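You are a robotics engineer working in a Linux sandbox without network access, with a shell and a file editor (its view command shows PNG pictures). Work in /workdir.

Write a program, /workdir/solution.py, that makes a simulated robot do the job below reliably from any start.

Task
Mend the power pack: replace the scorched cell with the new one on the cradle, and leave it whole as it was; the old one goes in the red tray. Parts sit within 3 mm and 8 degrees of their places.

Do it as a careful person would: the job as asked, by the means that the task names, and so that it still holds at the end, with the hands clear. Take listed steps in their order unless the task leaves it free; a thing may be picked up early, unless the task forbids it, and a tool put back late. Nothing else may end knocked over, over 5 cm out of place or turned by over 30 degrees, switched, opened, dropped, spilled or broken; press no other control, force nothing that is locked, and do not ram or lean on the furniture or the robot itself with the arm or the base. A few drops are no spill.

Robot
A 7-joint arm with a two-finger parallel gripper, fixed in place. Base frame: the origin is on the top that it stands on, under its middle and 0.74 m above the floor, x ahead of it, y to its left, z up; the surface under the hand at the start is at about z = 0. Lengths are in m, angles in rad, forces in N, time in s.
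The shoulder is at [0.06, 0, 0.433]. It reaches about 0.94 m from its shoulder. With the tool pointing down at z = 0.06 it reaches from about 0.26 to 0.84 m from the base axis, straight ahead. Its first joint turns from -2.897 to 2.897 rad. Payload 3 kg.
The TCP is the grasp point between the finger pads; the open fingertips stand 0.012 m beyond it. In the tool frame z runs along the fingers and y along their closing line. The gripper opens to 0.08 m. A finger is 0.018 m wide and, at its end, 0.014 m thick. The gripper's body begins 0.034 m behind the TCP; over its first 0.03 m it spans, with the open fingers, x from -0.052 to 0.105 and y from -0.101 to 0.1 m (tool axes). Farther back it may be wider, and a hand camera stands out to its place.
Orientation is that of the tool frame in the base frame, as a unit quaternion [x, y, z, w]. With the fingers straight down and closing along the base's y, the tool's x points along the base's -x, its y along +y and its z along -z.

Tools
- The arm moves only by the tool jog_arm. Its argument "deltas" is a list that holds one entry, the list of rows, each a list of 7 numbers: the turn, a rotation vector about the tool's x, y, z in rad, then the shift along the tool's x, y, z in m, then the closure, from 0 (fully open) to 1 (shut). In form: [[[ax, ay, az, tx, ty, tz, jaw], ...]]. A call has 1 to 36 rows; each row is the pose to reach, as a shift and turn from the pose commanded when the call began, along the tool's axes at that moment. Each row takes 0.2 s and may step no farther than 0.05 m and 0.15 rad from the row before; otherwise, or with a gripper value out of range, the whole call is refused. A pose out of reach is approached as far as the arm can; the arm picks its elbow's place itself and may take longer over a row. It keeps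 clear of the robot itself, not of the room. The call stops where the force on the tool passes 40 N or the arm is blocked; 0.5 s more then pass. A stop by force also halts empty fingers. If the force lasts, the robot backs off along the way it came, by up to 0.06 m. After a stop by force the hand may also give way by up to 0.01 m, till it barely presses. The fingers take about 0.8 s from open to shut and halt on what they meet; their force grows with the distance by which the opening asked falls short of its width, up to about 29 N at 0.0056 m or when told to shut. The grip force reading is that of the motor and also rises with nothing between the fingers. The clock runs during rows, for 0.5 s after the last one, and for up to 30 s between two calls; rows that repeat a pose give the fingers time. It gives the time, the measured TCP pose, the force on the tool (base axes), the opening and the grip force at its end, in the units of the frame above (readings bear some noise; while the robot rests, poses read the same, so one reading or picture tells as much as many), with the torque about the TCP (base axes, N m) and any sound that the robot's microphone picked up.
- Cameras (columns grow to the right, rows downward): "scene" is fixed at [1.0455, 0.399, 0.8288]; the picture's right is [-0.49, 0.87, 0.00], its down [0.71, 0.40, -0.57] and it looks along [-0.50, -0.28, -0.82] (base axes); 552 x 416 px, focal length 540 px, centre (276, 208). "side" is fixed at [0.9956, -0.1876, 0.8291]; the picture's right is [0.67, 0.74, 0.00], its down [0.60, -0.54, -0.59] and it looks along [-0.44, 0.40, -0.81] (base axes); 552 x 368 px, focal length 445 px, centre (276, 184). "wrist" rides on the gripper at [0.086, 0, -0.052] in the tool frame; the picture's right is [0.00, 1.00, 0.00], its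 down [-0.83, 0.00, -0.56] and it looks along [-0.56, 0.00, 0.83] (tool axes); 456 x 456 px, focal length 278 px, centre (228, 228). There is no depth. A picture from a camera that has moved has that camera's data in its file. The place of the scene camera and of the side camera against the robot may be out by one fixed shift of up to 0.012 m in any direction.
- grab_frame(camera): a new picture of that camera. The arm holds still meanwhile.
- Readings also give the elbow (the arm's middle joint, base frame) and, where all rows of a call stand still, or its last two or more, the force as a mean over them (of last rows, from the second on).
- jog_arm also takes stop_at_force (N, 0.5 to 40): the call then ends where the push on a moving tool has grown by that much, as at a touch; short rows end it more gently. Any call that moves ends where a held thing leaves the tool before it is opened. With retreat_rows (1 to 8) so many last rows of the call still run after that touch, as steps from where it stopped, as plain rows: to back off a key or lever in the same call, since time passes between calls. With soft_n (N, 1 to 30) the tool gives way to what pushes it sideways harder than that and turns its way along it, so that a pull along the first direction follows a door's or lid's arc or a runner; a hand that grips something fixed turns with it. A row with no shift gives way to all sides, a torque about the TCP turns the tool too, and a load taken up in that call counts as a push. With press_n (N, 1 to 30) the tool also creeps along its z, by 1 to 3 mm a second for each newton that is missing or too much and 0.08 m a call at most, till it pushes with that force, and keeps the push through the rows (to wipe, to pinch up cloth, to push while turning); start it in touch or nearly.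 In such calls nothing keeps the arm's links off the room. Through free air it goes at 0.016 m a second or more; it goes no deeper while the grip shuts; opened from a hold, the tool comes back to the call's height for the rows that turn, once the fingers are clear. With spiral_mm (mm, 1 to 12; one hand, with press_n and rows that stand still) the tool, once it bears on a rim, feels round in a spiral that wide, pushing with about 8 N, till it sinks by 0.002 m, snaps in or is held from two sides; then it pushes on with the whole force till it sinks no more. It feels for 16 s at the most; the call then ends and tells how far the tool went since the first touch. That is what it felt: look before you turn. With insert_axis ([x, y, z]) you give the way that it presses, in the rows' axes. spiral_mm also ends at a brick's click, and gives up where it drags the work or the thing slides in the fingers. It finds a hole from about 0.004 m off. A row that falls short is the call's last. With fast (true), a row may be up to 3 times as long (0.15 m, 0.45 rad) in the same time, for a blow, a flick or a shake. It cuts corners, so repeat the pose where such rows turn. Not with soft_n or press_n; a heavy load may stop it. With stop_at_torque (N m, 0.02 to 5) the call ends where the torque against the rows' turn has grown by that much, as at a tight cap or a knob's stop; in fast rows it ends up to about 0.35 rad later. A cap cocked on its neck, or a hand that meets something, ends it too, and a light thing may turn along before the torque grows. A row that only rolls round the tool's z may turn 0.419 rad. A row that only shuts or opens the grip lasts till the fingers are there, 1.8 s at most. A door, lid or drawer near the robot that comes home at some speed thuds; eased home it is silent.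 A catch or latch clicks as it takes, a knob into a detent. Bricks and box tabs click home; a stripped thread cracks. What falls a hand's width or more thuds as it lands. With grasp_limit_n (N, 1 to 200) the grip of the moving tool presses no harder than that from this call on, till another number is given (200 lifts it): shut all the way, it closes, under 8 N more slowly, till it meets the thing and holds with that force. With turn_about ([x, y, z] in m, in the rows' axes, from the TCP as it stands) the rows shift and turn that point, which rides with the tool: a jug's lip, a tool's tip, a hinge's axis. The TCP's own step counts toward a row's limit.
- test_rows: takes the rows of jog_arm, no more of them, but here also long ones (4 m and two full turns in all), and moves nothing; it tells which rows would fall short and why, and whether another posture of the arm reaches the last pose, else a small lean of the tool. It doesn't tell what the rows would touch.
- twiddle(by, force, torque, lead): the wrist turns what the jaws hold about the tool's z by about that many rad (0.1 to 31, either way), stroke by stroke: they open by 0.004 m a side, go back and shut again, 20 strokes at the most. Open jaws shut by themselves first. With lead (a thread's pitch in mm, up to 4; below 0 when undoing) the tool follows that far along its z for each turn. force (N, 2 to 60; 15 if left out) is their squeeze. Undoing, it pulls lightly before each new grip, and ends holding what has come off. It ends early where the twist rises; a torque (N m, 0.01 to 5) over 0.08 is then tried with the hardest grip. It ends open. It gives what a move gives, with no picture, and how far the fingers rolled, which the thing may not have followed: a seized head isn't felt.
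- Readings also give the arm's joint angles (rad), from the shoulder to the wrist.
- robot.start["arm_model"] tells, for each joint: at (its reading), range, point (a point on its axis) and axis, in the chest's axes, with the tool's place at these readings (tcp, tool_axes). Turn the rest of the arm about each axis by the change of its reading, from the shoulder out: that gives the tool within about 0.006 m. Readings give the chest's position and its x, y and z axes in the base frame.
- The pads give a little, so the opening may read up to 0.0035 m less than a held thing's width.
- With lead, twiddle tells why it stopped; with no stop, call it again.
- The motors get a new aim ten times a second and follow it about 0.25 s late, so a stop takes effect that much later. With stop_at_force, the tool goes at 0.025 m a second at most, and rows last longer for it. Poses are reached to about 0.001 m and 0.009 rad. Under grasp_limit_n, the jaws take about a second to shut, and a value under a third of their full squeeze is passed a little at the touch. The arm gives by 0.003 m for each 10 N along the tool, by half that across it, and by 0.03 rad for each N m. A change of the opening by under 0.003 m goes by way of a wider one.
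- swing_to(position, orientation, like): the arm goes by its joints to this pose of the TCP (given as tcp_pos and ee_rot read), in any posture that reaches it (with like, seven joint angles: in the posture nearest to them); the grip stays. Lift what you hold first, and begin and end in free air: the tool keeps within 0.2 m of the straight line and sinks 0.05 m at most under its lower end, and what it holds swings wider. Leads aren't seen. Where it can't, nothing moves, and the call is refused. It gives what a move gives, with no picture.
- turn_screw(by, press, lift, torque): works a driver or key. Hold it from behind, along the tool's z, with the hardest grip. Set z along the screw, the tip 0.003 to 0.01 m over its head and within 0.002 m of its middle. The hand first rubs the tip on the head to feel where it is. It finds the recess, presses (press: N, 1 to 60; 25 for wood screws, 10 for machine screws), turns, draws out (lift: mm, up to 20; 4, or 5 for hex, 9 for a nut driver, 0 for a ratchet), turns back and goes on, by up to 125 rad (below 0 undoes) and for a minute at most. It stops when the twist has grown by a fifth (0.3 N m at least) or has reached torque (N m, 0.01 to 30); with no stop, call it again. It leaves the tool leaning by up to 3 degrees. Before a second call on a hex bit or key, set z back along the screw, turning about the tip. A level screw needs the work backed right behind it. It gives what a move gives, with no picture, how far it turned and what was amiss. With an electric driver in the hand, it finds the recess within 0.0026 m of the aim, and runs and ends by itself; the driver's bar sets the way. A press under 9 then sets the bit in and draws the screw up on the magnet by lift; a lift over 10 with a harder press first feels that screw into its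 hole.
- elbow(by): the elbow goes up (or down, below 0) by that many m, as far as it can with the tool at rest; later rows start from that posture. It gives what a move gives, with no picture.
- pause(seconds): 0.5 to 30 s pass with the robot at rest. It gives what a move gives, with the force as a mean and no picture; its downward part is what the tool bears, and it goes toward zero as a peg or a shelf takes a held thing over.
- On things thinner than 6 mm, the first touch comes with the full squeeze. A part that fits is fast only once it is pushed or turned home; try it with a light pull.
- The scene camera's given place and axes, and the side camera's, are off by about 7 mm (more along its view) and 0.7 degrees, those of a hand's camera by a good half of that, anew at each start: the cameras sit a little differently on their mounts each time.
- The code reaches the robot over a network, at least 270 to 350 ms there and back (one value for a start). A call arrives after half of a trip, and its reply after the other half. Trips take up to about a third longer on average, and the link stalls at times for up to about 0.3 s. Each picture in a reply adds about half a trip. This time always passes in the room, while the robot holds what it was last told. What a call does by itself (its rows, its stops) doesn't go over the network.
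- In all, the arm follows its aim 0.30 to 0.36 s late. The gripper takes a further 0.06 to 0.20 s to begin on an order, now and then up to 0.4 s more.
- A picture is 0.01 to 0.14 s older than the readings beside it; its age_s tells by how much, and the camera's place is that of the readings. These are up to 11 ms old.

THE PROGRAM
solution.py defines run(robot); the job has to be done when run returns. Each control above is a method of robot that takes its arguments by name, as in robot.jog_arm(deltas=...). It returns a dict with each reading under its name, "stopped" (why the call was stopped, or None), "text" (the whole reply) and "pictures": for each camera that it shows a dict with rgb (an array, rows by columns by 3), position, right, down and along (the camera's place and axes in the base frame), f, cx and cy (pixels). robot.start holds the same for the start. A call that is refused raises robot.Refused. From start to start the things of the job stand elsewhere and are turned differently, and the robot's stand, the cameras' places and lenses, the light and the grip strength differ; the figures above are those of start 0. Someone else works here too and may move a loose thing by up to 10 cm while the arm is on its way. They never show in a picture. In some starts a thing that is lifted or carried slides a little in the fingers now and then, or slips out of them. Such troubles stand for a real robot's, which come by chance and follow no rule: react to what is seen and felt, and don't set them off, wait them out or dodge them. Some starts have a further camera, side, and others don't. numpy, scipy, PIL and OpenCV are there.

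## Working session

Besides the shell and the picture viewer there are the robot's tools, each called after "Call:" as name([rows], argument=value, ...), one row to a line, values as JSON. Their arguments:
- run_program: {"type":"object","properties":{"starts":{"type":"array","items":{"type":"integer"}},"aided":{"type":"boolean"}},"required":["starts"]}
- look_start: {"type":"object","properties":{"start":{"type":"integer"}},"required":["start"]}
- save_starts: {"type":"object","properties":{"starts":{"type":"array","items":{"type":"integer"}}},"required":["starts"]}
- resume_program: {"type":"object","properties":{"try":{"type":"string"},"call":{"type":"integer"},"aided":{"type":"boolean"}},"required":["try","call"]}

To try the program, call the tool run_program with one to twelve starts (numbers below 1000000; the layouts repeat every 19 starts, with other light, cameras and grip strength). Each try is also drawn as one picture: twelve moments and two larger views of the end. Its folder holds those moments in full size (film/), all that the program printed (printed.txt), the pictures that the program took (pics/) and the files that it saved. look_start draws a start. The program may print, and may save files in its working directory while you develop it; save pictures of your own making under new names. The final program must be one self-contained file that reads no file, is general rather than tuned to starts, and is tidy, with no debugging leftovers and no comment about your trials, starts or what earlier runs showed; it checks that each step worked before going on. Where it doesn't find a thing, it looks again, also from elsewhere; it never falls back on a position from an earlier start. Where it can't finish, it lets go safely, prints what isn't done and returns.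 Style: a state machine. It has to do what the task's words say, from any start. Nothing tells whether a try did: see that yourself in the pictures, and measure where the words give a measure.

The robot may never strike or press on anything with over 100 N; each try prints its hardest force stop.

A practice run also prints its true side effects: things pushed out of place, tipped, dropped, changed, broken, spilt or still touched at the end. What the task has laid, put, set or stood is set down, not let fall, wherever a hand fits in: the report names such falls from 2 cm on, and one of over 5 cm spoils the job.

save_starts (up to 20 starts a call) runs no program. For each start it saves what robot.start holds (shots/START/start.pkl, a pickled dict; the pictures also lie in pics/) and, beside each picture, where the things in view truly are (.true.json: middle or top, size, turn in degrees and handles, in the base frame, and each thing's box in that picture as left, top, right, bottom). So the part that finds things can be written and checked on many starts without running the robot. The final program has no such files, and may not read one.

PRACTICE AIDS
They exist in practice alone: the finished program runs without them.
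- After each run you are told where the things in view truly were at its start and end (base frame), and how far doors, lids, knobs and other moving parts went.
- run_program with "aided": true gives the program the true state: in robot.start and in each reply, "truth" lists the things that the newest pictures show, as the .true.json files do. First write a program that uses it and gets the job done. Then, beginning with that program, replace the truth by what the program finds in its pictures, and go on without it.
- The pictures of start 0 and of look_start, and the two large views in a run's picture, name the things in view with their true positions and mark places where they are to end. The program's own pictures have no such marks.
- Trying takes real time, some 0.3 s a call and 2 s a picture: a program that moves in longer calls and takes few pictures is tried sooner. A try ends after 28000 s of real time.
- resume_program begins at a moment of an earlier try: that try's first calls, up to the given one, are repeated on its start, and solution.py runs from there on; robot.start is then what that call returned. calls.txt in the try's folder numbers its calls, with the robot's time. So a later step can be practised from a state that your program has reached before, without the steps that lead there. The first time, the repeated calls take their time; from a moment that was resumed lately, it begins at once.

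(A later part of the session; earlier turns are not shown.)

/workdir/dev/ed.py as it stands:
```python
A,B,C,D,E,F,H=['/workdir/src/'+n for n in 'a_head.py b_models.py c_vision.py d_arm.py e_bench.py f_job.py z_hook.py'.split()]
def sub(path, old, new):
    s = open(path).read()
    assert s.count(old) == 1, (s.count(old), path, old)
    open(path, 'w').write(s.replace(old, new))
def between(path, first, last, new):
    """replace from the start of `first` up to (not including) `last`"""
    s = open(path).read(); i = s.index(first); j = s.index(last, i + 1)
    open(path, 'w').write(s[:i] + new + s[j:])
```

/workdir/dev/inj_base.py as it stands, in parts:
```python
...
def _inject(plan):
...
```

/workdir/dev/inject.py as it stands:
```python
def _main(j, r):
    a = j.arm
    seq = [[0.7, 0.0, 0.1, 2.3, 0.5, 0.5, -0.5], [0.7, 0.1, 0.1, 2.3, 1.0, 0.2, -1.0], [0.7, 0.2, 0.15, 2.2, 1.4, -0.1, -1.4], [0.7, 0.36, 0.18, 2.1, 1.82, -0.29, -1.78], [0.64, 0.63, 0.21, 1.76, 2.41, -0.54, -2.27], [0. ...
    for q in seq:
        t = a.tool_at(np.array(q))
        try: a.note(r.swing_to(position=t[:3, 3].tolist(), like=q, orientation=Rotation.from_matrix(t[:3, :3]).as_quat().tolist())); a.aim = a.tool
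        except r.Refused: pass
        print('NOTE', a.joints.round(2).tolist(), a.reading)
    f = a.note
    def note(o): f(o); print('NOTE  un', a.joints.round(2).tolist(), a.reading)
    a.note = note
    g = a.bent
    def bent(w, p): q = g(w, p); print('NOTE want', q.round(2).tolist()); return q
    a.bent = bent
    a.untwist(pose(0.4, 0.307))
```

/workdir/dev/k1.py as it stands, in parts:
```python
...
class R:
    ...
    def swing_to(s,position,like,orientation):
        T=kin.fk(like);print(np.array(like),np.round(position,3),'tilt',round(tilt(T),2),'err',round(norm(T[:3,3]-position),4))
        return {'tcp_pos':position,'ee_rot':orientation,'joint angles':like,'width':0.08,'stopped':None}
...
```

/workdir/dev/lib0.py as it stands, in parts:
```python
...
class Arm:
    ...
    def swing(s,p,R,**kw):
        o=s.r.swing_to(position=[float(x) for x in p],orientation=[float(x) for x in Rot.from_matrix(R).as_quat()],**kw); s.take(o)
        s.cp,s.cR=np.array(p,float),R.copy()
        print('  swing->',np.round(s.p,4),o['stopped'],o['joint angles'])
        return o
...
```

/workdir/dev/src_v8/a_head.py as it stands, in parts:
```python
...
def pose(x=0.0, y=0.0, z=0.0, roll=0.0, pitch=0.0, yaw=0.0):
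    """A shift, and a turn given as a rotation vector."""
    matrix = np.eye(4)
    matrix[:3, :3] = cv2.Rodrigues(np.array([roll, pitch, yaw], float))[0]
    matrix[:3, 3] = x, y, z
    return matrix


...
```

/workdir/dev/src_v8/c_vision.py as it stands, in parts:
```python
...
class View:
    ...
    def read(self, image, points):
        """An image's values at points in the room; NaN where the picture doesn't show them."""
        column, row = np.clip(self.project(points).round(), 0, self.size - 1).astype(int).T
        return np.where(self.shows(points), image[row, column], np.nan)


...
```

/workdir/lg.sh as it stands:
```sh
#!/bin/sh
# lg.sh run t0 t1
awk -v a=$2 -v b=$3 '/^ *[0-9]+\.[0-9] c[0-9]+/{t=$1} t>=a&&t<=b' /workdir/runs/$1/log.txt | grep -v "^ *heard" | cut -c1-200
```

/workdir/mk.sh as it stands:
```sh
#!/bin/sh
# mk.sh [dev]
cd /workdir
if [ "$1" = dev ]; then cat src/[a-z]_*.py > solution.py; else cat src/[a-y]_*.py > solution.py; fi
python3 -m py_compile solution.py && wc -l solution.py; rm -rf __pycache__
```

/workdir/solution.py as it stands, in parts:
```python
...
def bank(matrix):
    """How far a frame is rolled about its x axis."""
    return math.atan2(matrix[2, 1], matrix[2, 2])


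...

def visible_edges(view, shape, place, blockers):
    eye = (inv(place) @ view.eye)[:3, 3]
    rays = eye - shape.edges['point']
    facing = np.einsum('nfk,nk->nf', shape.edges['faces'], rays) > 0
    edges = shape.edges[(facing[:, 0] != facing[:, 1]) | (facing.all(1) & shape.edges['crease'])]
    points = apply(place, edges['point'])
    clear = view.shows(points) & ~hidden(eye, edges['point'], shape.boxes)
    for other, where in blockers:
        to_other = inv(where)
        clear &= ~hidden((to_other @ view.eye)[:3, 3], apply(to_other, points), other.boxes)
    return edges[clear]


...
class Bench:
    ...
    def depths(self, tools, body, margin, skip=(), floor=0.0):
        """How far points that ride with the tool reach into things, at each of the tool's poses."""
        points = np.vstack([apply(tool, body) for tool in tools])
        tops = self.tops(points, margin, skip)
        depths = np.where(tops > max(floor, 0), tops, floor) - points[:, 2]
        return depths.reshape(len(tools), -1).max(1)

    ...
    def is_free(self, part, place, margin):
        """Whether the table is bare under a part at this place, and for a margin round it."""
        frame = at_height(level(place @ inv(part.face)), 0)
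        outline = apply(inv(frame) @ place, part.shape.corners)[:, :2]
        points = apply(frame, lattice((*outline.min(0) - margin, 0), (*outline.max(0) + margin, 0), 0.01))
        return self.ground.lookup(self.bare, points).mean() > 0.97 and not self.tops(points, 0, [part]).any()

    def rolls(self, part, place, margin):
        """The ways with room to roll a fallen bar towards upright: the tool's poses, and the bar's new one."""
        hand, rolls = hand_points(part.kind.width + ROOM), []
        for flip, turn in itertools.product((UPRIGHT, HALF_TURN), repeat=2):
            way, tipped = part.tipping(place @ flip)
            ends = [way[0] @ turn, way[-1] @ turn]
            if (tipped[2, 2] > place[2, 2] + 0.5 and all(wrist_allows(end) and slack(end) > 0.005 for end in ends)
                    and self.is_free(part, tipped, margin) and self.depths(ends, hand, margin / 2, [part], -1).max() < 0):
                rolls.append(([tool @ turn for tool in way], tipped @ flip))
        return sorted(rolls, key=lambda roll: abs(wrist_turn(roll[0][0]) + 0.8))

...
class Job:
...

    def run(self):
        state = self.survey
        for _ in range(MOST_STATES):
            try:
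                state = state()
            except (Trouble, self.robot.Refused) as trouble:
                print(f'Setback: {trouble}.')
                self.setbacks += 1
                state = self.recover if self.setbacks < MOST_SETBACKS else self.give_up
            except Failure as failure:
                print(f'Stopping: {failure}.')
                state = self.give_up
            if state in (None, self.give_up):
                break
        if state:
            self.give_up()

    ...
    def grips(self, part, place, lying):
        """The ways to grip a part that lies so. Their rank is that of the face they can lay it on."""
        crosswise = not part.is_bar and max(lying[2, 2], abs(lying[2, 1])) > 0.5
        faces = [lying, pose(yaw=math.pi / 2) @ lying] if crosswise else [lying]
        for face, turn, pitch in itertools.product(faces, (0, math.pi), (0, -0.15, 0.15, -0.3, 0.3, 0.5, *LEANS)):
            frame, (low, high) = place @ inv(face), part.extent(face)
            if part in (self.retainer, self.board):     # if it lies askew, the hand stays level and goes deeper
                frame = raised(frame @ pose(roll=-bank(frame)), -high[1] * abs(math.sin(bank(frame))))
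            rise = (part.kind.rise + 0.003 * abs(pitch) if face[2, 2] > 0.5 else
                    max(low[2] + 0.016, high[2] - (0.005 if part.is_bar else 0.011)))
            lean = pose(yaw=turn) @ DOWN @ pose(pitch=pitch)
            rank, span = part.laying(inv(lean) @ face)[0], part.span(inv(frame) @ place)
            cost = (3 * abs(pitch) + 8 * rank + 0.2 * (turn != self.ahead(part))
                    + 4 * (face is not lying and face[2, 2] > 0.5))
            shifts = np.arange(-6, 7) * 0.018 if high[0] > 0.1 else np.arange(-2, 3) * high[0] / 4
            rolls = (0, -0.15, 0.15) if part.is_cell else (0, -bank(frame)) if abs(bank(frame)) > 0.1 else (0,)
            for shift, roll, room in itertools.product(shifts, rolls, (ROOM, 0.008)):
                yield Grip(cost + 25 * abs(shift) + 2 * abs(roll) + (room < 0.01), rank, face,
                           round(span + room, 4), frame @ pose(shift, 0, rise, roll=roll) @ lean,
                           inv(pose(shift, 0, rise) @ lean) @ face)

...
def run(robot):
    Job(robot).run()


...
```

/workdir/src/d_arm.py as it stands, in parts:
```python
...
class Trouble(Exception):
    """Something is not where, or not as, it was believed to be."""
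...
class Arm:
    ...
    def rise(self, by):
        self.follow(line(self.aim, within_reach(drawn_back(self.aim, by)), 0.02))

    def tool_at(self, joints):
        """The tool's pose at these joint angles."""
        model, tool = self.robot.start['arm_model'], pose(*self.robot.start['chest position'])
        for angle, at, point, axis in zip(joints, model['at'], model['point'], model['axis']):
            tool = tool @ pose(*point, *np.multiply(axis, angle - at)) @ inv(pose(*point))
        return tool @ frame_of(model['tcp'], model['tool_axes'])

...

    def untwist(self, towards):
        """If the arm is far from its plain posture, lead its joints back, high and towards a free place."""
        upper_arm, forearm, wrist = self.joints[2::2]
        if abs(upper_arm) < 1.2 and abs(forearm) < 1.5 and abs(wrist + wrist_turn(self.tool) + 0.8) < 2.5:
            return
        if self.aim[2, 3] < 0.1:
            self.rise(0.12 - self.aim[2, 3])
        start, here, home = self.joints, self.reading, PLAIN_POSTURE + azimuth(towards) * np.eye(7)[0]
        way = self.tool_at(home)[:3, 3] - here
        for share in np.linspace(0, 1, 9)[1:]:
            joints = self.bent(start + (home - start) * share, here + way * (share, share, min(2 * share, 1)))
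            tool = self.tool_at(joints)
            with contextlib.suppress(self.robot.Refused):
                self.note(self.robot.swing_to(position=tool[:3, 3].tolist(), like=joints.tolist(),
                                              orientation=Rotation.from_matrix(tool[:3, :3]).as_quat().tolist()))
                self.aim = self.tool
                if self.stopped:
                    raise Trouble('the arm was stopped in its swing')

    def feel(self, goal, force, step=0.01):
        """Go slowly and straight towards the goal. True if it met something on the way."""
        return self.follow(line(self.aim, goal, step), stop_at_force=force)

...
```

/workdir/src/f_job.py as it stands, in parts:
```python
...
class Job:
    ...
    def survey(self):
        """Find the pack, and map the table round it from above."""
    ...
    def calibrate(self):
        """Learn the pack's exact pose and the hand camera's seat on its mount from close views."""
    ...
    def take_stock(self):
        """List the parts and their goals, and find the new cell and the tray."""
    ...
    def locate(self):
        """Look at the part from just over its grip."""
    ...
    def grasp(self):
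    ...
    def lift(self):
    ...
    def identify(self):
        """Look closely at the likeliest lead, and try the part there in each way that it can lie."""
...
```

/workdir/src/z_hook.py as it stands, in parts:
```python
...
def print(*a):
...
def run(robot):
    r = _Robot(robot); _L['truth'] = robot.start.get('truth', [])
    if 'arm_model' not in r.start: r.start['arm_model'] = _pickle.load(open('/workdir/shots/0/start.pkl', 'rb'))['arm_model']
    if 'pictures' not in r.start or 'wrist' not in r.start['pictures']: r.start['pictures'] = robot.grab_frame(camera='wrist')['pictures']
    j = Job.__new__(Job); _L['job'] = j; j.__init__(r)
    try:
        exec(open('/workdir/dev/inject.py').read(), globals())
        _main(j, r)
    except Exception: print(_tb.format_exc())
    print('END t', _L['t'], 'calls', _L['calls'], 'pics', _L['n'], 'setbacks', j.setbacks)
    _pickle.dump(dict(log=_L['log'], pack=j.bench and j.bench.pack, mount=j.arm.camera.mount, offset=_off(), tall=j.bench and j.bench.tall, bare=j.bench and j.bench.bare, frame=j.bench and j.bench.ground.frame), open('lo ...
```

Call:
run_program(starts=[174], aided=true)

```text
start 174: the program ran to its end; ended at 29 s after 15 calls; force stops 0; side effects: none; picture: runs/061_start174/film.png
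truly, at the start (base frame, m): cell middle [0.251, 0.265, 0.009], turned 140.0 degrees; battery cover middle [0.506, 0.201, 0.032], turned -135.0 degrees; scrap top [0.714, 0.41, 0.004], turned -135.0 degrees; leaflet middle [0.688, 0.018, 0.133], turned -134.0 degrees; tape measure middle [0.502, -0.332, 0.033], turned -160.0 degrees; cradle middle [0.297, 0.014, 0.008], turned -135.0 degrees
truly, at the end (base frame, m): cell middle [0.251, 0.265, 0.009], turned 140.0 degrees; battery cover middle [0.506, 0.201, 0.032], turned -135.0 degrees; scrap top [0.714, 0.41, 0.004], turned -135.0 degrees
3 NOTE [0.75, -0.0, 0.04, 2.3, 0.5, 0.5, -0.49] [0.455  0.4208 0.3908]
6 NOTE [0.72, 0.1, 0.08, 2.3, 0.99, 0.2, -0.99] [0.5049 0.405  0.3659]
8 NOTE [0.67, 0.2, 0.18, 2.2, 1.38, -0.11, -1.39] [0.5426 0.3884 0.364 ]
9 NOTE [0.71, 0.36, 0.18, 2.11, 1.8, -0.29, -1.75] [0.532  0.3564 0.292 ]
11 NOTE [0.58, 0.64, 0.29, 1.78, 2.31, -0.56, -2.19] [0.5214 0.3461 0.2188]
13 NOTE [0.51, 0.84, 0.32, 1.6, 2.42, -0.57, -2.48] [0.5318 0.3476 0.1497]
15 NOTE [0.61, 1.05, 0.13, 1.27, 2.7, -0.57, -2.87] [0.5789 0.3646 0.1038]
15 NOTE want [0.57, 0.81, 0.23, 1.58, 2.55, -0.55, -2.51]
16 NOTE  un [0.52, 0.81, 0.31, 1.6, 2.45, -0.56, -2.44] [0.5388 0.3515 0.1642]
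16 NOTE want [0.6, 0.62, 0.27, 1.77, 2.32, -0.54, -2.15]
18 NOTE  un [0.6, 0.62, 0.26, 1.77, 2.34, -0.54, -2.17] [0.5275 0.3513 0.2292]
18 NOTE want [0.7, 0.36, 0.16, 2.1, 1.8, -0.23, -1.79]
20 NOTE  un [0.7, 0.36, 0.16, 2.07, 1.9, -0.23, -1.89] [0.5395 0.3599 0.292 ]
20 NOTE want [0.69, 0.13, 0.02, 2.26, 1.08, 0.24, -1.44]
22 NOTE  un [0.68, 0.13, 0.03, 2.26, 1.09, 0.23, -1.44] [0.5429 0.373  0.3598]
22 NOTE want [0.66, 0.05, -0.01, 2.28, 0.58, 0.58, -1.08]
24 NOTE  un [0.69, 0.04, -0.04, 2.28, 0.59, 0.58, -1.09] [0.5029 0.3609 0.3655]
24 NOTE want [0.66, -0.04, 0.0, 2.33, 0.32, 0.73, -0.72]
26 NOTE  un [0.69, -0.04, -0.03, 2.33, 0.32, 0.73, -0.71] [0.4609 0.3421 0.3698]
26 NOTE want [0.68, -0.14, 0.01, 2.41, 0.15, 0.83, -0.36]
27 NOTE  un [0.68, -0.14, 0.01, 2.41, 0.15, 0.82, -0.36] [0.4221 0.3199 0.3727]
27 NOTE want [0.73, -0.25, 0.0, 2.5, -0.0, 0.89, 0.0]
29 NOTE  un [0.72, -0.25, 0.02, 2.5, 0.0, 0.89, 0.0] [0.3864 0.2951 0.3756]
END t 28.9 calls 15 pics 0 setbacks 0
```

```bash
cd /workdir; python3 - <<'E'
s=open('dev/inject.py').read()
s=s.replace("    a = j.arm\n","""    a = j.arm
    j.survey(); j.calibrate(); j.take_stock(); j.part, j.goal = j.new, 'aside'; j.new.seat = j.bench.pack @ pose(z=0.024)
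    j.identify(); j.part, j.goal = j.new, 'aside'; j.locate(); j.grasp(); j.lift(); a.rise(0.25)
""",1)
open('dev/inject.py','w').write(s)
E
```

```text
(no output)
```

Call:
run_program(starts=[174], aided=true)

```text
start 174: the program ran to its end; ended at 91 s after 42 calls; force stops 0; side effects: none; picture: runs/062_start174/film.png
truly, at the start (base frame, m): cell middle [0.251, 0.265, 0.009], turned 140.0 degrees; battery cover middle [0.506, 0.201, 0.032], turned -135.0 degrees; scrap top [0.714, 0.41, 0.004], turned -135.0 degrees; leaflet middle [0.688, 0.018, 0.133], turned -134.0 degrees; tape measure middle [0.502, -0.332, 0.033], turned -160.0 degrees; cradle middle [0.297, 0.014, 0.008], turned -135.0 degrees
truly, at the end (base frame, m): cell middle [0.588, 0.362, 0.009], turned -154.0 degrees; battery cover middle [0.506, 0.201, 0.032], turned -135.0 degrees; scrap top [0.714, 0.41, 0.004], turned -135.0 degrees; red tray middle [0.714, 0.41, 0.011], turned -135.0 degrees; leaflet middle [0.688, 0.018, 0.133], turned -134.0 degrees
79 NOTE [0.78, 0.0, 0.02, 2.3, 0.5, 0.5, -0.49] [0.4554 0.422  0.3909]
81 NOTE [0.74, 0.1, 0.05, 2.3, 1.01, 0.21, -1.01] [0.5058 0.4046 0.3658]
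83 NOTE [0.7, 0.2, 0.14, 2.21, 1.37, -0.1, -1.37] [0.5429 0.3883 0.3636]
85 NOTE [0.7, 0.36, 0.18, 2.11, 1.8, -0.29, -1.76] [0.5317 0.3562 0.2913]
86 NOTE [0.58, 0.64, 0.29, 1.78, 2.31, -0.56, -2.18] [0.5214 0.3458 0.219 ]
88 NOTE [0.51, 0.84, 0.33, 1.6, 2.41, -0.58, -2.47] [0.5313 0.348  0.1494]
90 NOTE [0.62, 1.05, 0.12, 1.27, 2.72, -0.57, -2.88] [0.5785 0.364  0.103 ]
90 NOTE want [0.58, 0.81, 0.22, 1.58, 2.56, -0.55, -2.52]
91 NOTE  un [0.62, 1.05, 0.12, 1.27, 2.71, -0.57, -2.88] [0.5786 0.3638 0.1032]
Traceback (most recent call last):
  File "solution.py", line 1798, in run
    _main(j, r)
    ~~~~~^^^^^^
  File "<string>", line 17, in _main
  File "solution.py", line 689, in untwist
    raise Trouble('the arm was stopped in its swing')
<run_path>.Trouble: the arm was stopped in its swing

END t 91.0 calls 40 pics 14 setbacks 0
```

```bash
cd /workdir; cat > dev/inject.py <<'E'
def _main(j, r):
    a = j.arm
    f = a.note
    def note(o): f(o); print('NOTE  un', a.joints.round(2).tolist(), a.reading)
    a.note = note
    g = a.bent
    def bent(w, p): q = g(w, p); print('NOTE want', q.round(2).tolist(), a.tool_at(q)[:3, 3].round(3)); return q
    a.bent = bent
    a.untwist(pose(0.4, 0.307))
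E
```

```text
(no output)
```

Call:
resume_program(try="060_start174", call=411)

```text
start 174: the program ran to its end; ended at 1099 s after 10 calls; force stops 0; side effects: bp dead was dropped, not set down; scorched cell was let fall 6 cm into its place; picture: runs/063_start174/film.png
truly, at the start (base frame, m): cell middle [0.251, 0.265, 0.009], turned 140.0 degrees; battery cover middle [0.506, 0.201, 0.032], turned -135.0 degrees; scrap top [0.714, 0.41, 0.004], turned -135.0 degrees; leaflet middle [0.688, 0.018, 0.133], turned -134.0 degrees; tape measure middle [0.502, -0.332, 0.033], turned -160.0 degrees; cradle middle [0.297, 0.014, 0.008], turned -135.0 degrees
truly, at the end (base frame, m): cell middle [0.581, 0.276, 0.024], turned -135.0 degrees; cell middle [0.251, 0.265, 0.009], turned 140.0 degrees; cell middle [0.481, 0.176, 0.024], turned -135.0 degrees; cell middle [0.43, 0.126, 0.024], turned -135.0 degrees; cell retainer middle [0.451, 0.27, 0.006], turned -132.0 degrees; protection board middle [0.451, 0.27, 0.014], turned -132.0 degrees; steel clip middle [0.442, 0.336, 0.011], turned -135.0 degrees; steel clip middle [0.372, 0.266, 0.011], turned -135.0 degrees; battery cover middle [0.415, 0.422, 0.017], turned -135.0 degrees; scorched cell middle [0.554, 0.345, 0.009], turned -132.0 degrees; scrap top [0.714, 0.41, 0.004], turned -135.0 degrees
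1084 NOTE  un [0.65, 0.99, 0.08, 1.34, 2.79, -0.58, -2.99] [0.5613 0.3581 0.1174]
1084 NOTE want [0.61, 0.75, 0.18, 1.63, 2.62, -0.55, -2.62] [0.524 0.346 0.175]
1086 NOTE  un [0.57, 0.76, 0.23, 1.64, 2.55, -0.55, -2.56] [0.5247 0.3457 0.1745]
1086 NOTE want [0.64, 0.58, 0.23, 1.81, 2.38, -0.54, -2.24] [0.514 0.344 0.236]
1088 NOTE  un [0.67, 0.57, 0.18, 1.8, 2.42, -0.54, -2.27] [0.5139 0.3446 0.2366]
1088 NOTE want [0.73, 0.33, 0.14, 2.12, 1.88, -0.25, -1.87] [0.526 0.352 0.295]
1090 NOTE  un [0.7, 0.33, 0.18, 2.14, 1.79, -0.26, -1.78] [0.5263 0.3529 0.2946]
1090 NOTE want [0.72, 0.11, 0.02, 2.29, 1.16, 0.19, -1.5] [0.533 0.368 0.36 ]
1092 NOTE  un [0.64, 0.11, 0.09, 2.3, 1.14, 0.18, -1.48] [0.5335 0.3684 0.3594]
1092 NOTE want [0.67, 0.03, -0.02, 2.31, 0.62, 0.56, -1.12] [0.497 0.359 0.365]
1094 NOTE  un [0.63, 0.03, 0.02, 2.31, 0.62, 0.56, -1.12] [0.4972 0.3587 0.3648]
1094 NOTE want [0.67, -0.06, -0.0, 2.35, 0.34, 0.73, -0.75] [0.457 0.34  0.369]
1096 NOTE  un [0.63, -0.06, 0.03, 2.35, 0.34, 0.73, -0.75] [0.4565 0.3405 0.3695]
1096 NOTE want [0.69, -0.15, 0.01, 2.42, 0.15, 0.82, -0.37] [0.42  0.319 0.373]
1098 NOTE  un [0.62, -0.15, 0.08, 2.42, 0.17, 0.83, -0.38] [0.4198 0.3188 0.3729]
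1098 NOTE want [0.73, -0.25, 0.0, 2.5, -0.0, 0.89, 0.0] [0.387 0.295 0.376]
1099 NOTE  un [0.71, -0.25, 0.02, 2.5, 0.0, 0.89, -0.01] [0.3871 0.2949 0.3755]
END t 1099.2 calls 9 pics 0 setbacks 0
```

```bash
cd /workdir; cat > dev/inject.py <<'E'
exec(open('/workdir/dev/inj_base.py').read(), globals())
_yaw = {12: -0.017, 15: -0.209, 3: 0.019, 7: 0.175, 14: -0.14, 9: -0.173, 16: 0.228, 2: 0.175, 13: -0.295}[_START % 19]
_inject([('scorched cell', 'tray', 0.0, -0.04, 0.05, 0, 0, round(_yaw * 0.7, 2)), ('new cell', 'seat', 0.0, -0.042, 0.05, 0, 0, round(_yaw - math.copysign(0.35, _yaw), 2))])
MOST_SETBACKS = 14
if _START in (193, 212):
  def _main(j, r):
    a = j.arm
    j.survey(); j.calibrate(); j.take_stock(); j.part, j.goal = j.new, 'aside'; j.new.seat = j.bench.pack @ pose(z=0.024)
    j.identify(); j.part, j.goal = j.new, 'aside'; j.locate(); j.grasp(); j.lift(); a.rise(0.25)
    seq = [[0.7, 0.0, 0.1, 2.3, 0.5, 0.5, -0.5], [0.7, 0.1, 0.1, 2.3, 1.0, 0.2, -1.0], [0.7, 0.2, 0.15, 2.2, 1.4, -0.1, -1.4], [0.7, 0.36, 0.18, 2.1, 1.82, -0.29, -1.78], [0.64, 0.63, 0.21, 1.76, 2.41, -0.54, -2.27], [0.56, 0.83, 0.25, 1.59, 2.52, -0.55, -2.55], [0.65, 1.09, 0.06, 1.26, 2.81, -0.56, -2.98]]
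    for q in seq:
        t = a.tool_at(np.array(q))
        try: a.note(r.swing_to(position=t[:3, 3].tolist(), like=q, orientation=Rotation.from_matrix(t[:3, :3]).as_quat().tolist())); a.aim = a.tool
        except r.Refused: pass
    a.untwist(j.bench.pack @ pose(0, j.bench.side * 0.15))
    print('NOTE', a.joints.round(2).tolist(), a.reading, a.width)
E
```

```text
(no output)
```

Call:
run_program(starts=[174,180,183,185,186,187,193,212], aided=true)

```text
start 174: the program ran to its end; ended at 756 s after 382 calls; force stops 0; side effects: none; picture: runs/064_start174/film.png
truly, at the start (base frame, m): cell middle [0.251, 0.265, 0.009], turned 140.0 degrees; battery cover middle [0.506, 0.201, 0.032], turned -135.0 degrees; scrap top [0.714, 0.41, 0.004], turned -135.0 degrees; leaflet middle [0.688, 0.018, 0.133], turned -134.0 degrees; tape measure middle [0.502, -0.332, 0.033], turned -160.0 degrees; cradle middle [0.297, 0.014, 0.008], turned -135.0 degrees
truly, at the end (base frame, m): cell middle [0.531, 0.227, 0.024], turned -135.0 degrees; battery cover middle [0.506, 0.201, 0.032], turned -135.0 degrees; scorched cell middle [0.708, 0.409, 0.013], turned -148.0 degrees; scrap top [0.714, 0.41, 0.004], turned -135.0 degrees; cradle middle [0.297, 0.014, 0.008], turned -135.0 degrees; leaflet middle [0.691, 0.015, 0.133], turned -134.0 degrees; red tray middle [0.714, 0.41, 0.011], turned -135.0 degrees
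177 NOTE inject ('scorched cell', 'tray', 0.0, -0.04, 0.05, 0, 0, 0.01)
221 scorched cell lies (2.2 152.8 9.0 | 0 0 18) tilt 11
281 scorched cell lies (2.2 152.8 9.0 | 0 0 18) tilt 8
438 NOTE inject ('new cell', 'seat', 0.0, -0.042, 0.05, 0, 0, -0.33)
487 new cell lies (2.9 152.1 9.0 | 0 0 -69) tilt 51
711 cover lies (-78.3 -291.3 17.0 | 0 0 35) tilt 0
756 The pack is mended.
END t 756.0 calls 378 pics 101 setbacks 6 3x part left fingers; 1x fingers met something over scorched cell; 1x scorched cell needs a better grip; 1x new cell needs a better grip

start 180: the program ran to its end; ended at 524 s after 278 calls; force stops 0; side effects: none; picture: runs/064_start180/film.png
truly, at the start (base frame, m): cell middle [0.293, 0.204, 0.009], turned 127.0 degrees; battery cover middle [0.47, 0.166, 0.032], turned -135.0 degrees; scrap top [0.679, 0.375, 0.004], turned -135.0 degrees; tape measure middle [0.467, -0.368, 0.033], turned -160.0 degrees; leaflet middle [0.633, 0.026, 0.133], turned -145.0 degrees; cradle middle [0.262, -0.021, 0.008], turned -135.0 degrees
truly, at the end (base frame, m): cell middle [0.495, 0.191, 0.024], turned -135.0 degrees; battery cover middle [0.47, 0.166, 0.032], turned -135.0 degrees; scorched cell middle [0.684, 0.374, 0.013], turned -149.0 degrees; scrap top [0.679, 0.375, 0.004], turned -135.0 degrees; leaflet middle [0.633, 0.026, 0.133], turned -145.0 degrees; cradle middle [0.262, -0.021, 0.008], turned -135.0 degrees; red tray middle [0.679, 0.375, 0.011], turned -135.0 degrees
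180 NOTE inject ('scorched cell', 'tray', 0.0, -0.04, 0.05, 0, 0, -0.12)
222 scorched cell lies (15.5 81.5 9.0 | 0 0 -941) tilt 92
304 NOTE inject ('new cell', 'seat', 0.0, -0.042, 0.05, 0, 0, 0.18)
339 new cell lies (108.4 -128.4 9.0 | 0 0 -1500) tilt 130
524 The pack is mended.
END t 523.8 calls 274 pics 69 setbacks 2 2x part left fingers

start 183: the program ran to its end; ended at 775 s after 401 calls; force stops 0; side effects: none; picture: runs/064_start183/film.png
truly, at the start (base frame, m): cell middle [0.461, 0.341, 0.009], turned -66.0 degrees; battery cover middle [0.47, 0.166, 0.032], turned -135.0 degrees; scrap top [0.679, 0.375, 0.004], turned -135.0 degrees
truly, at the end (base frame, m): cell middle [0.495, 0.191, 0.024], turned -135.0 degrees; battery cover middle [0.47, 0.166, 0.032], turned -135.0 degrees; scorched cell middle [0.685, 0.374, 0.013], turned -149.0 degrees; scrap top [0.679, 0.375, 0.004], turned -135.0 degrees; cradle middle [0.262, -0.021, 0.008], turned -135.0 degrees; leaflet middle [0.631, -0.048, 0.133], turned -137.0 degrees; red tray middle [0.679, 0.375, 0.011], turned -135.0 degrees
161 NOTE inject ('scorched cell', 'tray', 0.0, -0.04, 0.05, 0, 0, -0.01)
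203 scorched cell lies (6.1 156.8 9.0 | 0 0 -85) tilt 26
390 NOTE inject ('new cell', 'seat', 0.0, -0.042, 0.05, 0, 0, 0.33)
434 new cell lies (-39.9 146.1 9.0 | 0 0 403) tilt 16
775 The pack is mended.
END t 775.2 calls 394 pics 103 setbacks 9 2x part left fingers; 2x fingers met something over scorched cell; 1x scorched cell needs a better grip; 3x fingers met something over new cell; 1x new cell needs a better grip

start 185: the program ran to its end; ended at 781 s after 372 calls; force stops 0; side effects: none; picture: runs/064_start185/film.png
truly, at the start (base frame, m): cell middle [0.279, 0.386, 0.009], turned 97.0 degrees; battery cover middle [0.165, 0.5, 0.032], turned -90.0 degrees; scrap top [0.165, 0.795, 0.004], turned -90.0 degrees; leaflet middle [0.468, 0.552, 0.133], turned -98.0 degrees; cradle middle [0.15, 0.22, 0.008], turned -90.0 degrees
truly, at the end (base frame, m): cell middle [0.165, 0.535, 0.024], turned -90.0 degrees; battery cover middle [0.165, 0.5, 0.032], turned -90.0 degrees; scorched cell middle [0.174, 0.785, 0.013], turned -98.0 degrees; scrap top [0.165, 0.795, 0.004], turned -90.0 degrees; cradle middle [0.15, 0.22, 0.008], turned -90.0 degrees; leaflet middle [0.469, 0.552, 0.133], turned -98.0 degrees; red tray middle [0.165, 0.795, 0.011], turned -90.0 degrees
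174 NOTE inject ('scorched cell', 'tray', 0.0, -0.04, 0.05, 0, 0, -0.1)
217 scorched cell lies (-11.1 177.5 9.0 | 0 0 158) tilt 143
515 NOTE inject ('new cell', 'seat', 0.0, -0.042, 0.05, 0, 0, 0.21)
562 new cell lies (-2.1 182.5 9.0 | 0 0 3125) tilt 169
780 The pack is mended.
END t 780.5 calls 361 pics 103 setbacks 9 2x part left fingers; 5x fingers met something over scorched cell; 1x scorched cell needs a better grip; 1x new cell needs a better grip

start 186: the program ran to its end; ended at 613 s after 314 calls; force stops 0; side effects: none; picture: runs/064_start186/film.png
truly, at the start (base frame, m): cell middle [0.233, 0.142, 0.009], turned -29.0 degrees; battery cover middle [0.47, 0.166, 0.032], turned -135.0 degrees; scrap top [0.679, 0.375, 0.004], turned -135.0 degrees; leaflet middle [0.587, -0.075, 0.133], turned -147.0 degrees; tape measure middle [0.467, -0.367, 0.033], turned -160.0 degrees; cradle middle [0.262, -0.021, 0.008], turned -135.0 degrees
truly, at the end (base frame, m): cell middle [0.495, 0.191, 0.024], turned -135.0 degrees; battery cover middle [0.47, 0.166, 0.032], turned -135.0 degrees; scorched cell middle [0.684, 0.377, 0.013], turned -149.0 degrees; scrap top [0.679, 0.375, 0.004], turned -135.0 degrees; cradle middle [0.262, -0.021, 0.008], turned -135.0 degrees; leaflet middle [0.587, -0.075, 0.133], turned -147.0 degrees; red tray middle [0.679, 0.375, 0.011], turned -135.0 degrees
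171 NOTE inject ('scorched cell', 'tray', 0.0, -0.04, 0.05, 0, 0, -0.15)
215 scorched cell lies (17.5 158.5 9.0 | 0 0 -209) tilt 91
337 NOTE inject ('new cell', 'seat', 0.0, -0.042, 0.05, 0, 0, 0.14)
383 new cell lies (-11.5 166.3 9.0 | 0 0 2932) tilt 76
613 The pack is mended.
END t 613.2 calls 307 pics 83 setbacks 4 2x part left fingers; 1x scorched cell needs a better grip; 1x new cell needs a better grip

start 187: the program ran to its end; ended at 600 s after 324 calls; force stops 0; side effects: none; picture: runs/064_start187/film.png
truly, at the start (base frame, m): cell middle [0.149, 0.494, 0.009], turned -71.0 degrees; battery cover middle [0.258, 0.378, 0.032], turned -135.0 degrees; scrap top [0.467, 0.587, 0.004], turned -135.0 degrees; cradle middle [0.05, 0.191, 0.008], turned -135.0 degrees
truly, at the end (base frame, m): cell middle [0.283, 0.403, 0.024], turned -135.0 degrees; battery cover middle [0.258, 0.378, 0.032], turned -135.0 degrees; scorched cell middle [0.473, 0.587, 0.013], turned -125.0 degrees; scrap top [0.467, 0.587, 0.004], turned -135.0 degrees; leaflet middle [0.351, 0.159, 0.133], turned -122.0 degrees; cradle middle [0.05, 0.191, 0.008], turned -135.0 degrees; red tray middle [0.467, 0.587, 0.011], turned -135.0 degrees
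172 NOTE inject ('scorched cell', 'tray', 0.0, -0.04, 0.05, 0, 0, 0.16)
216 scorched cell lies (-8.6 85.4 9.0 | 0 0 420) tilt 85
340 NOTE inject ('new cell', 'seat', 0.0, -0.042, 0.05, 0, 0, -0.12)
384 new cell lies (21.9 73.4 9.0 | 0 0 -1256) tilt 8
600 The pack is mended.
END t 600.0 calls 314 pics 80 setbacks 4 2x part left fingers; 1x scorched cell needs a better grip; 1x clip needs a better grip

start 193: the program ran to its end; ended at 99 s after 50 calls; force stops 0; side effects: bp cell is still touched; picture: runs/064_start193/film.png
truly, at the start (base frame, m): cell middle [0.251, 0.265, 0.009], turned 140.0 degrees; battery cover middle [0.506, 0.202, 0.032], turned -135.0 degrees; scrap top [0.714, 0.41, 0.004], turned -135.0 degrees
truly, at the end (base frame, m): cell middle [0.529, 0.354, 0.289], turned -136.0 degrees; battery cover middle [0.506, 0.202, 0.032], turned -135.0 degrees; scrap top [0.714, 0.41, 0.004], turned -135.0 degrees; red tray middle [0.714, 0.41, 0.011], turned -135.0 degrees; leaflet middle [0.688, 0.018, 0.133], turned -134.0 degrees
97 NOTE refused swing_to it found no way there; nothing moved
97 NOTE refused swing_to it found no way there; nothing moved
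97 NOTE refused swing_to it found no way there; nothing moved
97 NOTE refused swing_to it found no way there; nothing moved
97 NOTE refused swing_to it found no way there; nothing moved
97 NOTE [0.71, 0.33, 0.17, 2.13, 1.85, -0.28, -1.81] [0.525  0.3515 0.2955] 0.0174
END t 97.4 calls 43 pics 14 setbacks 0

start 212: the program ran to its end; ended at 99 s after 50 calls; force stops 0; side effects: bp cell is still touched; picture: runs/064_start212/film.png
truly, at the start (base frame, m): cell middle [0.251, 0.265, 0.009], turned 140.0 degrees; battery cover middle [0.506, 0.201, 0.032], turned -135.0 degrees; scrap top [0.714, 0.41, 0.004], turned -135.0 degrees; cradle middle [0.297, 0.014, 0.008], turned -135.0 degrees; red tray middle [0.714, 0.41, 0.011], turned -135.0 degrees; leaflet middle [0.688, 0.018, 0.133], turned -134.0 degrees
truly, at the end (base frame, m): cell middle [0.529, 0.355, 0.29], turned -136.0 degrees; battery cover middle [0.506, 0.201, 0.032], turned -135.0 degrees; scrap top [0.714, 0.41, 0.004], turned -135.0 degrees; red tray middle [0.714, 0.41, 0.011], turned -135.0 degrees; leaflet middle [0.688, 0.018, 0.133], turned -134.0 degrees
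97 NOTE refused swing_to it found no way there; nothing moved
97 NOTE refused swing_to it found no way there; nothing moved
97 NOTE refused swing_to it found no way there; nothing moved
97 NOTE refused swing_to it found no way there; nothing moved
97 NOTE refused swing_to it found no way there; nothing moved
97 NOTE [0.71, 0.33, 0.16, 2.13, 1.85, -0.27, -1.8] [0.525  0.3523 0.2956] 0.0172
END t 97.1 calls 43 pics 14 setbacks 0
```

```bash
cd /workdir/dev; python3 - <<'E'
from ed import *
between(D, "            joints = self.bent(start + (home", "    def feel(", """            self.swing(self.bent(start + (home - start) * share, here + way * (share, share, min(2 * share, 1))))

""")
sub(D, "    def untwist(self, towards):", '''    def swing(self, joints, halvings=2):
        """Go by the joints to these angles, if the arm can; in shorter swings if a long one is refused."""
        tool = self.tool_at(joints)
        try:
            self.note(self.robot.swing_to(position=tool[:3, 3].tolist(), like=joints.tolist(),
                                          orientation=Rotation.from_matrix(tool[:3, :3]).as_quat().tolist()))
        except self.robot.Refused:
            if halvings:
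                self.swing((self.joints + joints) / 2, halvings - 1)
                self.swing(joints, halvings - 1)
            return
        self.aim = self.tool
        if self.stopped:
            raise Trouble('the arm was stopped in its swing')

    def untwist(self, towards):''')
E
cd ..; ./mk.sh dev; (./lg.sh 064_start185 215 470; echo; ./lg.sh 064_start183 200 330; echo; ./lg.sh 064_start183 430 600) | grep -E "place|grip cost|tool |held|met some" | cut -c1-130
```

```text
1809 solution.py
      place (-11.8 179.3 9.4 | 0 0 147) [[0.468, 0.552, 0.133]]
      grip cost 6.3 open 0.0832 tilt 0.21 wt -1.70 (-11.1 174.6 17.4 | 230 17 -1407)
Setback: the fingers met something over the scorched cell.
      tool (-11.9 174.7 21.1 | 225 22 -1404) w 0.08
      place (-11.7 179.1 9.4 | 0 0 148) [[0.468, 0.552, 0.133]]
      grip cost 6.4 open 0.0832 tilt 0.33 wt -1.68 (-11.7 179.1 17.8 | 335 141 -1386)
Setback: the fingers met something over the scorched cell.
      tool (-12.6 179.1 22.3 | 336 145 -1383) w 0.0797
      place (-11.8 178.9 9.4 | 0 0 146) [[0.468, 0.552, 0.133]]
      grip cost 6.5 open 0.0832 tilt 0.44 wt -1.67 (-11.8 178.9 18.2 | 418 239 -1368)
Setback: the fingers met something over the scorched cell.
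      tool (-11.9 179.0 22.3 | 417 244 -1371) w 0.08
      place (-11.7 178.9 9.4 | 0 0 145) [[0.468, 0.552, 0.133]]
      grip cost 7.2 open 0.0832 tilt 0.42 wt -1.70 (-11.7 178.9 18.2 | 299 346 -1404)
Setback: the fingers met something over the scorched cell.
      tool (-11.5 179.4 25.6 | 299 343 -1403) w 0.0801
      place (-11.5 179.2 9.4 | 0 0 150) [[0.468, 0.552, 0.133]]
      grip cost 7.6 open 0.0832 tilt 0.30 wt -1.70 (-11.5 179.2 17.8 | 213 248 -1410)
Setback: the fingers met something over the scorched cell.
      tool (-11.5 179.5 24.7 | 215 246 -1407) w 0.0801
      place (-11.0 178.5 9.4 | 0 0 147) [[0.469, 0.552, 0.133]]
      grip cost 7.9 open 0.0832 tilt 0.85 wt 1.44 (-10.7 176.2 19.4 | 725 -626 1602)
      held -6.1 -0.0 -8.3 -663.4 663.4 -1467.1 w 0.0644
      tool (-10.8 176.6 39.2 | 724 -625 1601) w 0.0644
      place (-211.3 -102.0 9.4 | 0 0 -4) [[0.469, 0.552, 0.133]]
      grip cost 0.0 open 0.0354 tilt 0.00 wt -0.78 (-211.3 -102.0 16.9 | -0 0 -4)
      held 0.3 -0.0 -7.3 0.0 1.4 -0.0 w 0.0169
      place (7.1 156.1 9.4 | 0 0 -99) [[0.628, -0.046, 0.133]]
      grip cost 5.7 open 0.0832 tilt 0.33 wt -1.79 (7.1 156.1 17.8 | 138 352 -1675)
Setback: the fingers met something over the scorched cell.
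      tool (8.6 155.5 22.1 | 140 352 -1675) w 0.0795
      place (6.7 155.7 9.4 | 0 0 -98) [[0.628, -0.046, 0.133]]
      grip cost 6.1 open 0.0832 tilt 0.30 wt -1.77 (6.7 155.7 17.8 | 250 227 -1655)
Setback: the fingers met something over the scorched cell.
      tool (6.9 155.5 23.3 | 246 228 -1651) w 0.0796
      place (6.9 155.9 9.4 | 0 0 -89) [[0.628, -0.046, 0.133]]
      grip cost 6.1 open 0.0832 tilt 0.15 wt -1.77 (6.4 151.2 17.4 | 124 114 -1656)
      held -3.3 -0.0 -8.7 -119.6 -119.6 1567.5 w 0.0644
      tool (5.8 152.2 71.4 | 125 115 -1651) w 0.0644
      place (-231.0 -120.0 9.4 | 0 0 -5) []
      grip cost 0.0 open 0.0354 tilt 0.00 wt -0.71 (-231.0 -120.0 16.9 | -0 0 -5)
      held 0.8 -0.0 -7.3 0.0 -0.8 -0.0 w 0.0173
      place (-39.3 144.9 9.4 | 0 0 396) [[0.628, -0.046, 0.133]]
      grip cost 6.9 open 0.0832 tilt 0.33 wt -1.33 (-37.5 140.6 17.8 | 306 176 -1140)
Setback: the fingers met something over the new cell.
      tool (-38.6 141.0 22.1 | 309 180 -1139) w 0.0799
      place (-39.0 144.7 9.4 | 0 0 398) [[0.628, -0.046, 0.133]]
      grip cost 10.4 open 0.0354 tilt 0.21 wt 0.20 (-46.5 141.5 17.4 | 177 -118 385)
Setback: the fingers met something over the new cell.
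      tool (-44.7 138.5 42.3 | 184 -115 385) w 0.0361
      place (-39.2 144.8 9.4 | 0 0 396) [[0.631, -0.048, 0.133]]
      grip cost 8.1 open 0.0832 tilt 0.44 wt -1.31 (-38.3 142.6 18.2 | 375 282 -1123)
Setback: the fingers met something over the new cell.
      tool (-39.0 142.1 22.8 | 379 286 -1122) w 0.0798
      place (-38.9 144.9 9.4 | 0 0 398) [[0.631, -0.048, 0.133]]
      grip cost 8.2 open 0.0832 tilt 0.42 wt -1.35 (-37.1 140.6 18.2 | 246 370 -1154)
      held -0.5 -0.0 -10.0 -330.8 -330.8 1545.4 w 0.0644
      tool (-36.3 140.3 50.9 | 249 369 -1155) w 0.0644
      place (-200.4 -169.8 9.4 | 0 0 1569) []
      grip cost 0.0 open 0.0354 tilt 0.00 wt 0.78 (-200.4 -169.8 16.9 | -0 -0 1569)
      held 0.4 -0.0 -7.1 0.0 -3.7 0.0 w 0.0174
```

Call:
run_program(starts=[193,212], aided=true)

```text
start 193: the program ran to its end; ended at 108 s after 53 calls; force stops 0; side effects: bp cell is still touched; picture: runs/065_start193/film.png
truly, at the start (base frame, m): cell middle [0.251, 0.265, 0.009], turned 140.0 degrees; battery cover middle [0.506, 0.202, 0.032], turned -135.0 degrees; scrap top [0.714, 0.41, 0.004], turned -135.0 degrees
truly, at the end (base frame, m): cell middle [0.385, 0.297, 0.367], turned -138.0 degrees; battery cover middle [0.506, 0.202, 0.032], turned -135.0 degrees; scrap top [0.714, 0.41, 0.004], turned -135.0 degrees
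97 NOTE refused swing_to it found no way there; nothing moved
108 NOTE [0.72, -0.25, 0.02, 2.5, 0.0, 0.89, -0.0] [0.3852 0.2978 0.3756] 0.0172
END t 107.6 calls 50 pics 14 setbacks 0

start 212: the program ran to its end; ended at 107 s after 52 calls; force stops 0; side effects: bp cell is still touched; picture: runs/065_start212/film.png
truly, at the start (base frame, m): cell middle [0.251, 0.265, 0.009], turned 140.0 degrees; battery cover middle [0.506, 0.201, 0.032], turned -135.0 degrees; scrap top [0.714, 0.41, 0.004], turned -135.0 degrees; cradle middle [0.297, 0.014, 0.008], turned -135.0 degrees; red tray middle [0.714, 0.41, 0.011], turned -135.0 degrees; leaflet middle [0.688, 0.018, 0.133], turned -134.0 degrees
truly, at the end (base frame, m): cell middle [0.387, 0.295, 0.368], turned -138.0 degrees; battery cover middle [0.506, 0.201, 0.032], turned -135.0 degrees; scrap top [0.714, 0.41, 0.004], turned -135.0 degrees
97 NOTE refused swing_to it found no way there; nothing moved
107 NOTE [0.72, -0.25, 0.02, 2.5, 0.01, 0.89, -0.01] [0.3868 0.2952 0.3754] 0.0172
END t 107.2 calls 49 pics 14 setbacks 0
```

```bash
cd /workdir/dev; python3 - <<'E'
from ed import *
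sub(F, """            rolls = (0, -0.15, 0.15) if part.is_cell else (0, -bank(frame)) if abs(bank(frame)) > 0.1 else (0,)
""", """            rolls = ((0, -0.15, 0.15) if part.is_cell and face is lying else
                     (0, -bank(frame)) if abs(bank(frame)) > 0.1 else (0,))
""")
E
cd ..; ./mk.sh; awk 'length>120{print FILENAME": "FNR": "length}' solution.py; python3 -m pyflakes solution.py 2>&1 | head; grep -nE "open\(|pickle|truth|import |print\(" solution.py; grep -niE "\b(start [0-9]|trial|earlier run|debug|todo)" solution.py; python3 - <<'E'
import ast,re
s=open('/workdir/solution.py').read(); t=ast.parse(s)
names=[n.name for n in ast.walk(t) if isinstance(n,(ast.FunctionDef,ast.ClassDef))]+[x.id for n in t.body if isinstance(n,ast.Assign) for tt in n.targets for x in ast.walk(tt) if isinstance(x,ast.Name)]
print('unused',[n for n in set(names) if len(re.findall(r'\b'+n+r'\b',s))<2])
print('no doc',[n.name for n in ast.walk(t) if isinstance(n,ast.FunctionDef) and not ast.get_docstring(n) and n.end_lineno-n.lineno>7])
E
sed -n '/def grasp/,/def carry/p' solution.py
```

```text
1673 solution.py
solution.py: 965: 122
python3.13: No module named pyflakes
9:import contextlib
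10:import itertools
11:import math
12:from collections import namedtuple
13:from operator import itemgetter
15:import cv2
16:import numpy as np
17:from numpy.linalg import inv, norm
18:from scipy.optimize import least_squares
19:from scipy.spatial.transform import Rotation
1056:                print(f'Setback: {trouble}.')
1060:                print(f'Stopping: {failure}.')
1654:        print('The pack is mended.')
1669:        print(f'Not done: {"; ".join(left) or "the pack is untouched"}.')
unused []
no doc ['visible_edges', '__init__', '__init__', '__init__', 'run', 'grasp']
    def grasp(self):
        arm, bench, part = self.arm, self.bench, self.part
        choice = self.choose_grip(part)
        if choice is None:
            return self.nudge
        part.face, arm.opening, grip = choice.face, choice.opening, choice.tool
        part.poor_holds.append(inv(grip) @ part.place)
        gate = drawn_back(grip, 0.024)
        self.go(gate)
        arm.settle(within_reach(at_height(gate, arm.aim[2, 3])), 0.0012)
        way = line(arm.aim, gate, 0.01) + line(gate, grip, 0.01)
        if arm.follow(way, stop_at_force=6) and arm.tool[2, 3] > grip[2, 3] + 0.003:
            raise Trouble(f'the fingers met something over the {part.name}')
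        bench.admit(grip, arm.opening)
        arm.settle(grip, 0.001, 2)
        arm.set_fingers(0.0)
        if abs(arm.width - part.width) > 0.002:
            arm.set_fingers(choice.opening)
            raise Trouble(f'the fingers did not close on the {part.name}')
        frame = part.place @ inv(part.face)
        if part.is_bar and tilt(frame) > 0.15:      # it may be pinched by its edges
            self.goal, self.misses = 'aside', self.misses + 1
        part.held = squared(inv(arm.tool) @ frame) @ part.face
        part.at, part.poor_holds = None, part.poor_holds[:-1]
        return self.lift

    def lift(self):
        arm, part = self.arm, self.part
        top = self.bench.cleared(arm.aim, arm.width, part)
        if part.kind.snaps and arm.follow(line(arm.aim, raised(arm.aim, 0.006), 0.003)):
            raise Trouble(f'the {part.name} does not come off')
        arm.travel(line(arm.aim, top, 0.02), roughly=True)
        self.check_hold()
        return self.carry

    def carry(self):
```

```bash
cd /workdir/dev; python3 - <<'E'
from ed import *
sub(E, """                    and self.is_free(part, tipped, margin) and self.depths(ends, hand, margin / 2, [part], -1).max() < 0):""",
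"""                    and self.is_free(part, tipped, margin)
                    and self.depths(ends, hand, margin / 2, [part], -1).max() < 0):""")
sub(F, """    def grasp(self):
""", '''    def grasp(self):
        """Feel down to the grip, and see by the opening that the fingers have closed on the part."""
''')
sub(F, """    def lift(self):
""", '''    def lift(self):
        """Raise the part until it is clear, and see that it has come along."""
''')
sub(F, """    def run(self):
""", '''    def run(self):
        """Step through the states. A setback leads to recovery; too many of them end the job."""
''')
sub(C, """def visible_edges(view, shape, place, blockers):
""", '''def visible_edges(view, shape, place, blockers):
    """The outlines and creases that a view would show of a shape at this place."""
''')
E
cd ..; ./mk.sh; awk 'length>120' solution.py; cp solution.py dev/final_066.py; rm -rf dev/src_v9; cp -r src dev/src_v9
```

```text
1678 solution.py
```

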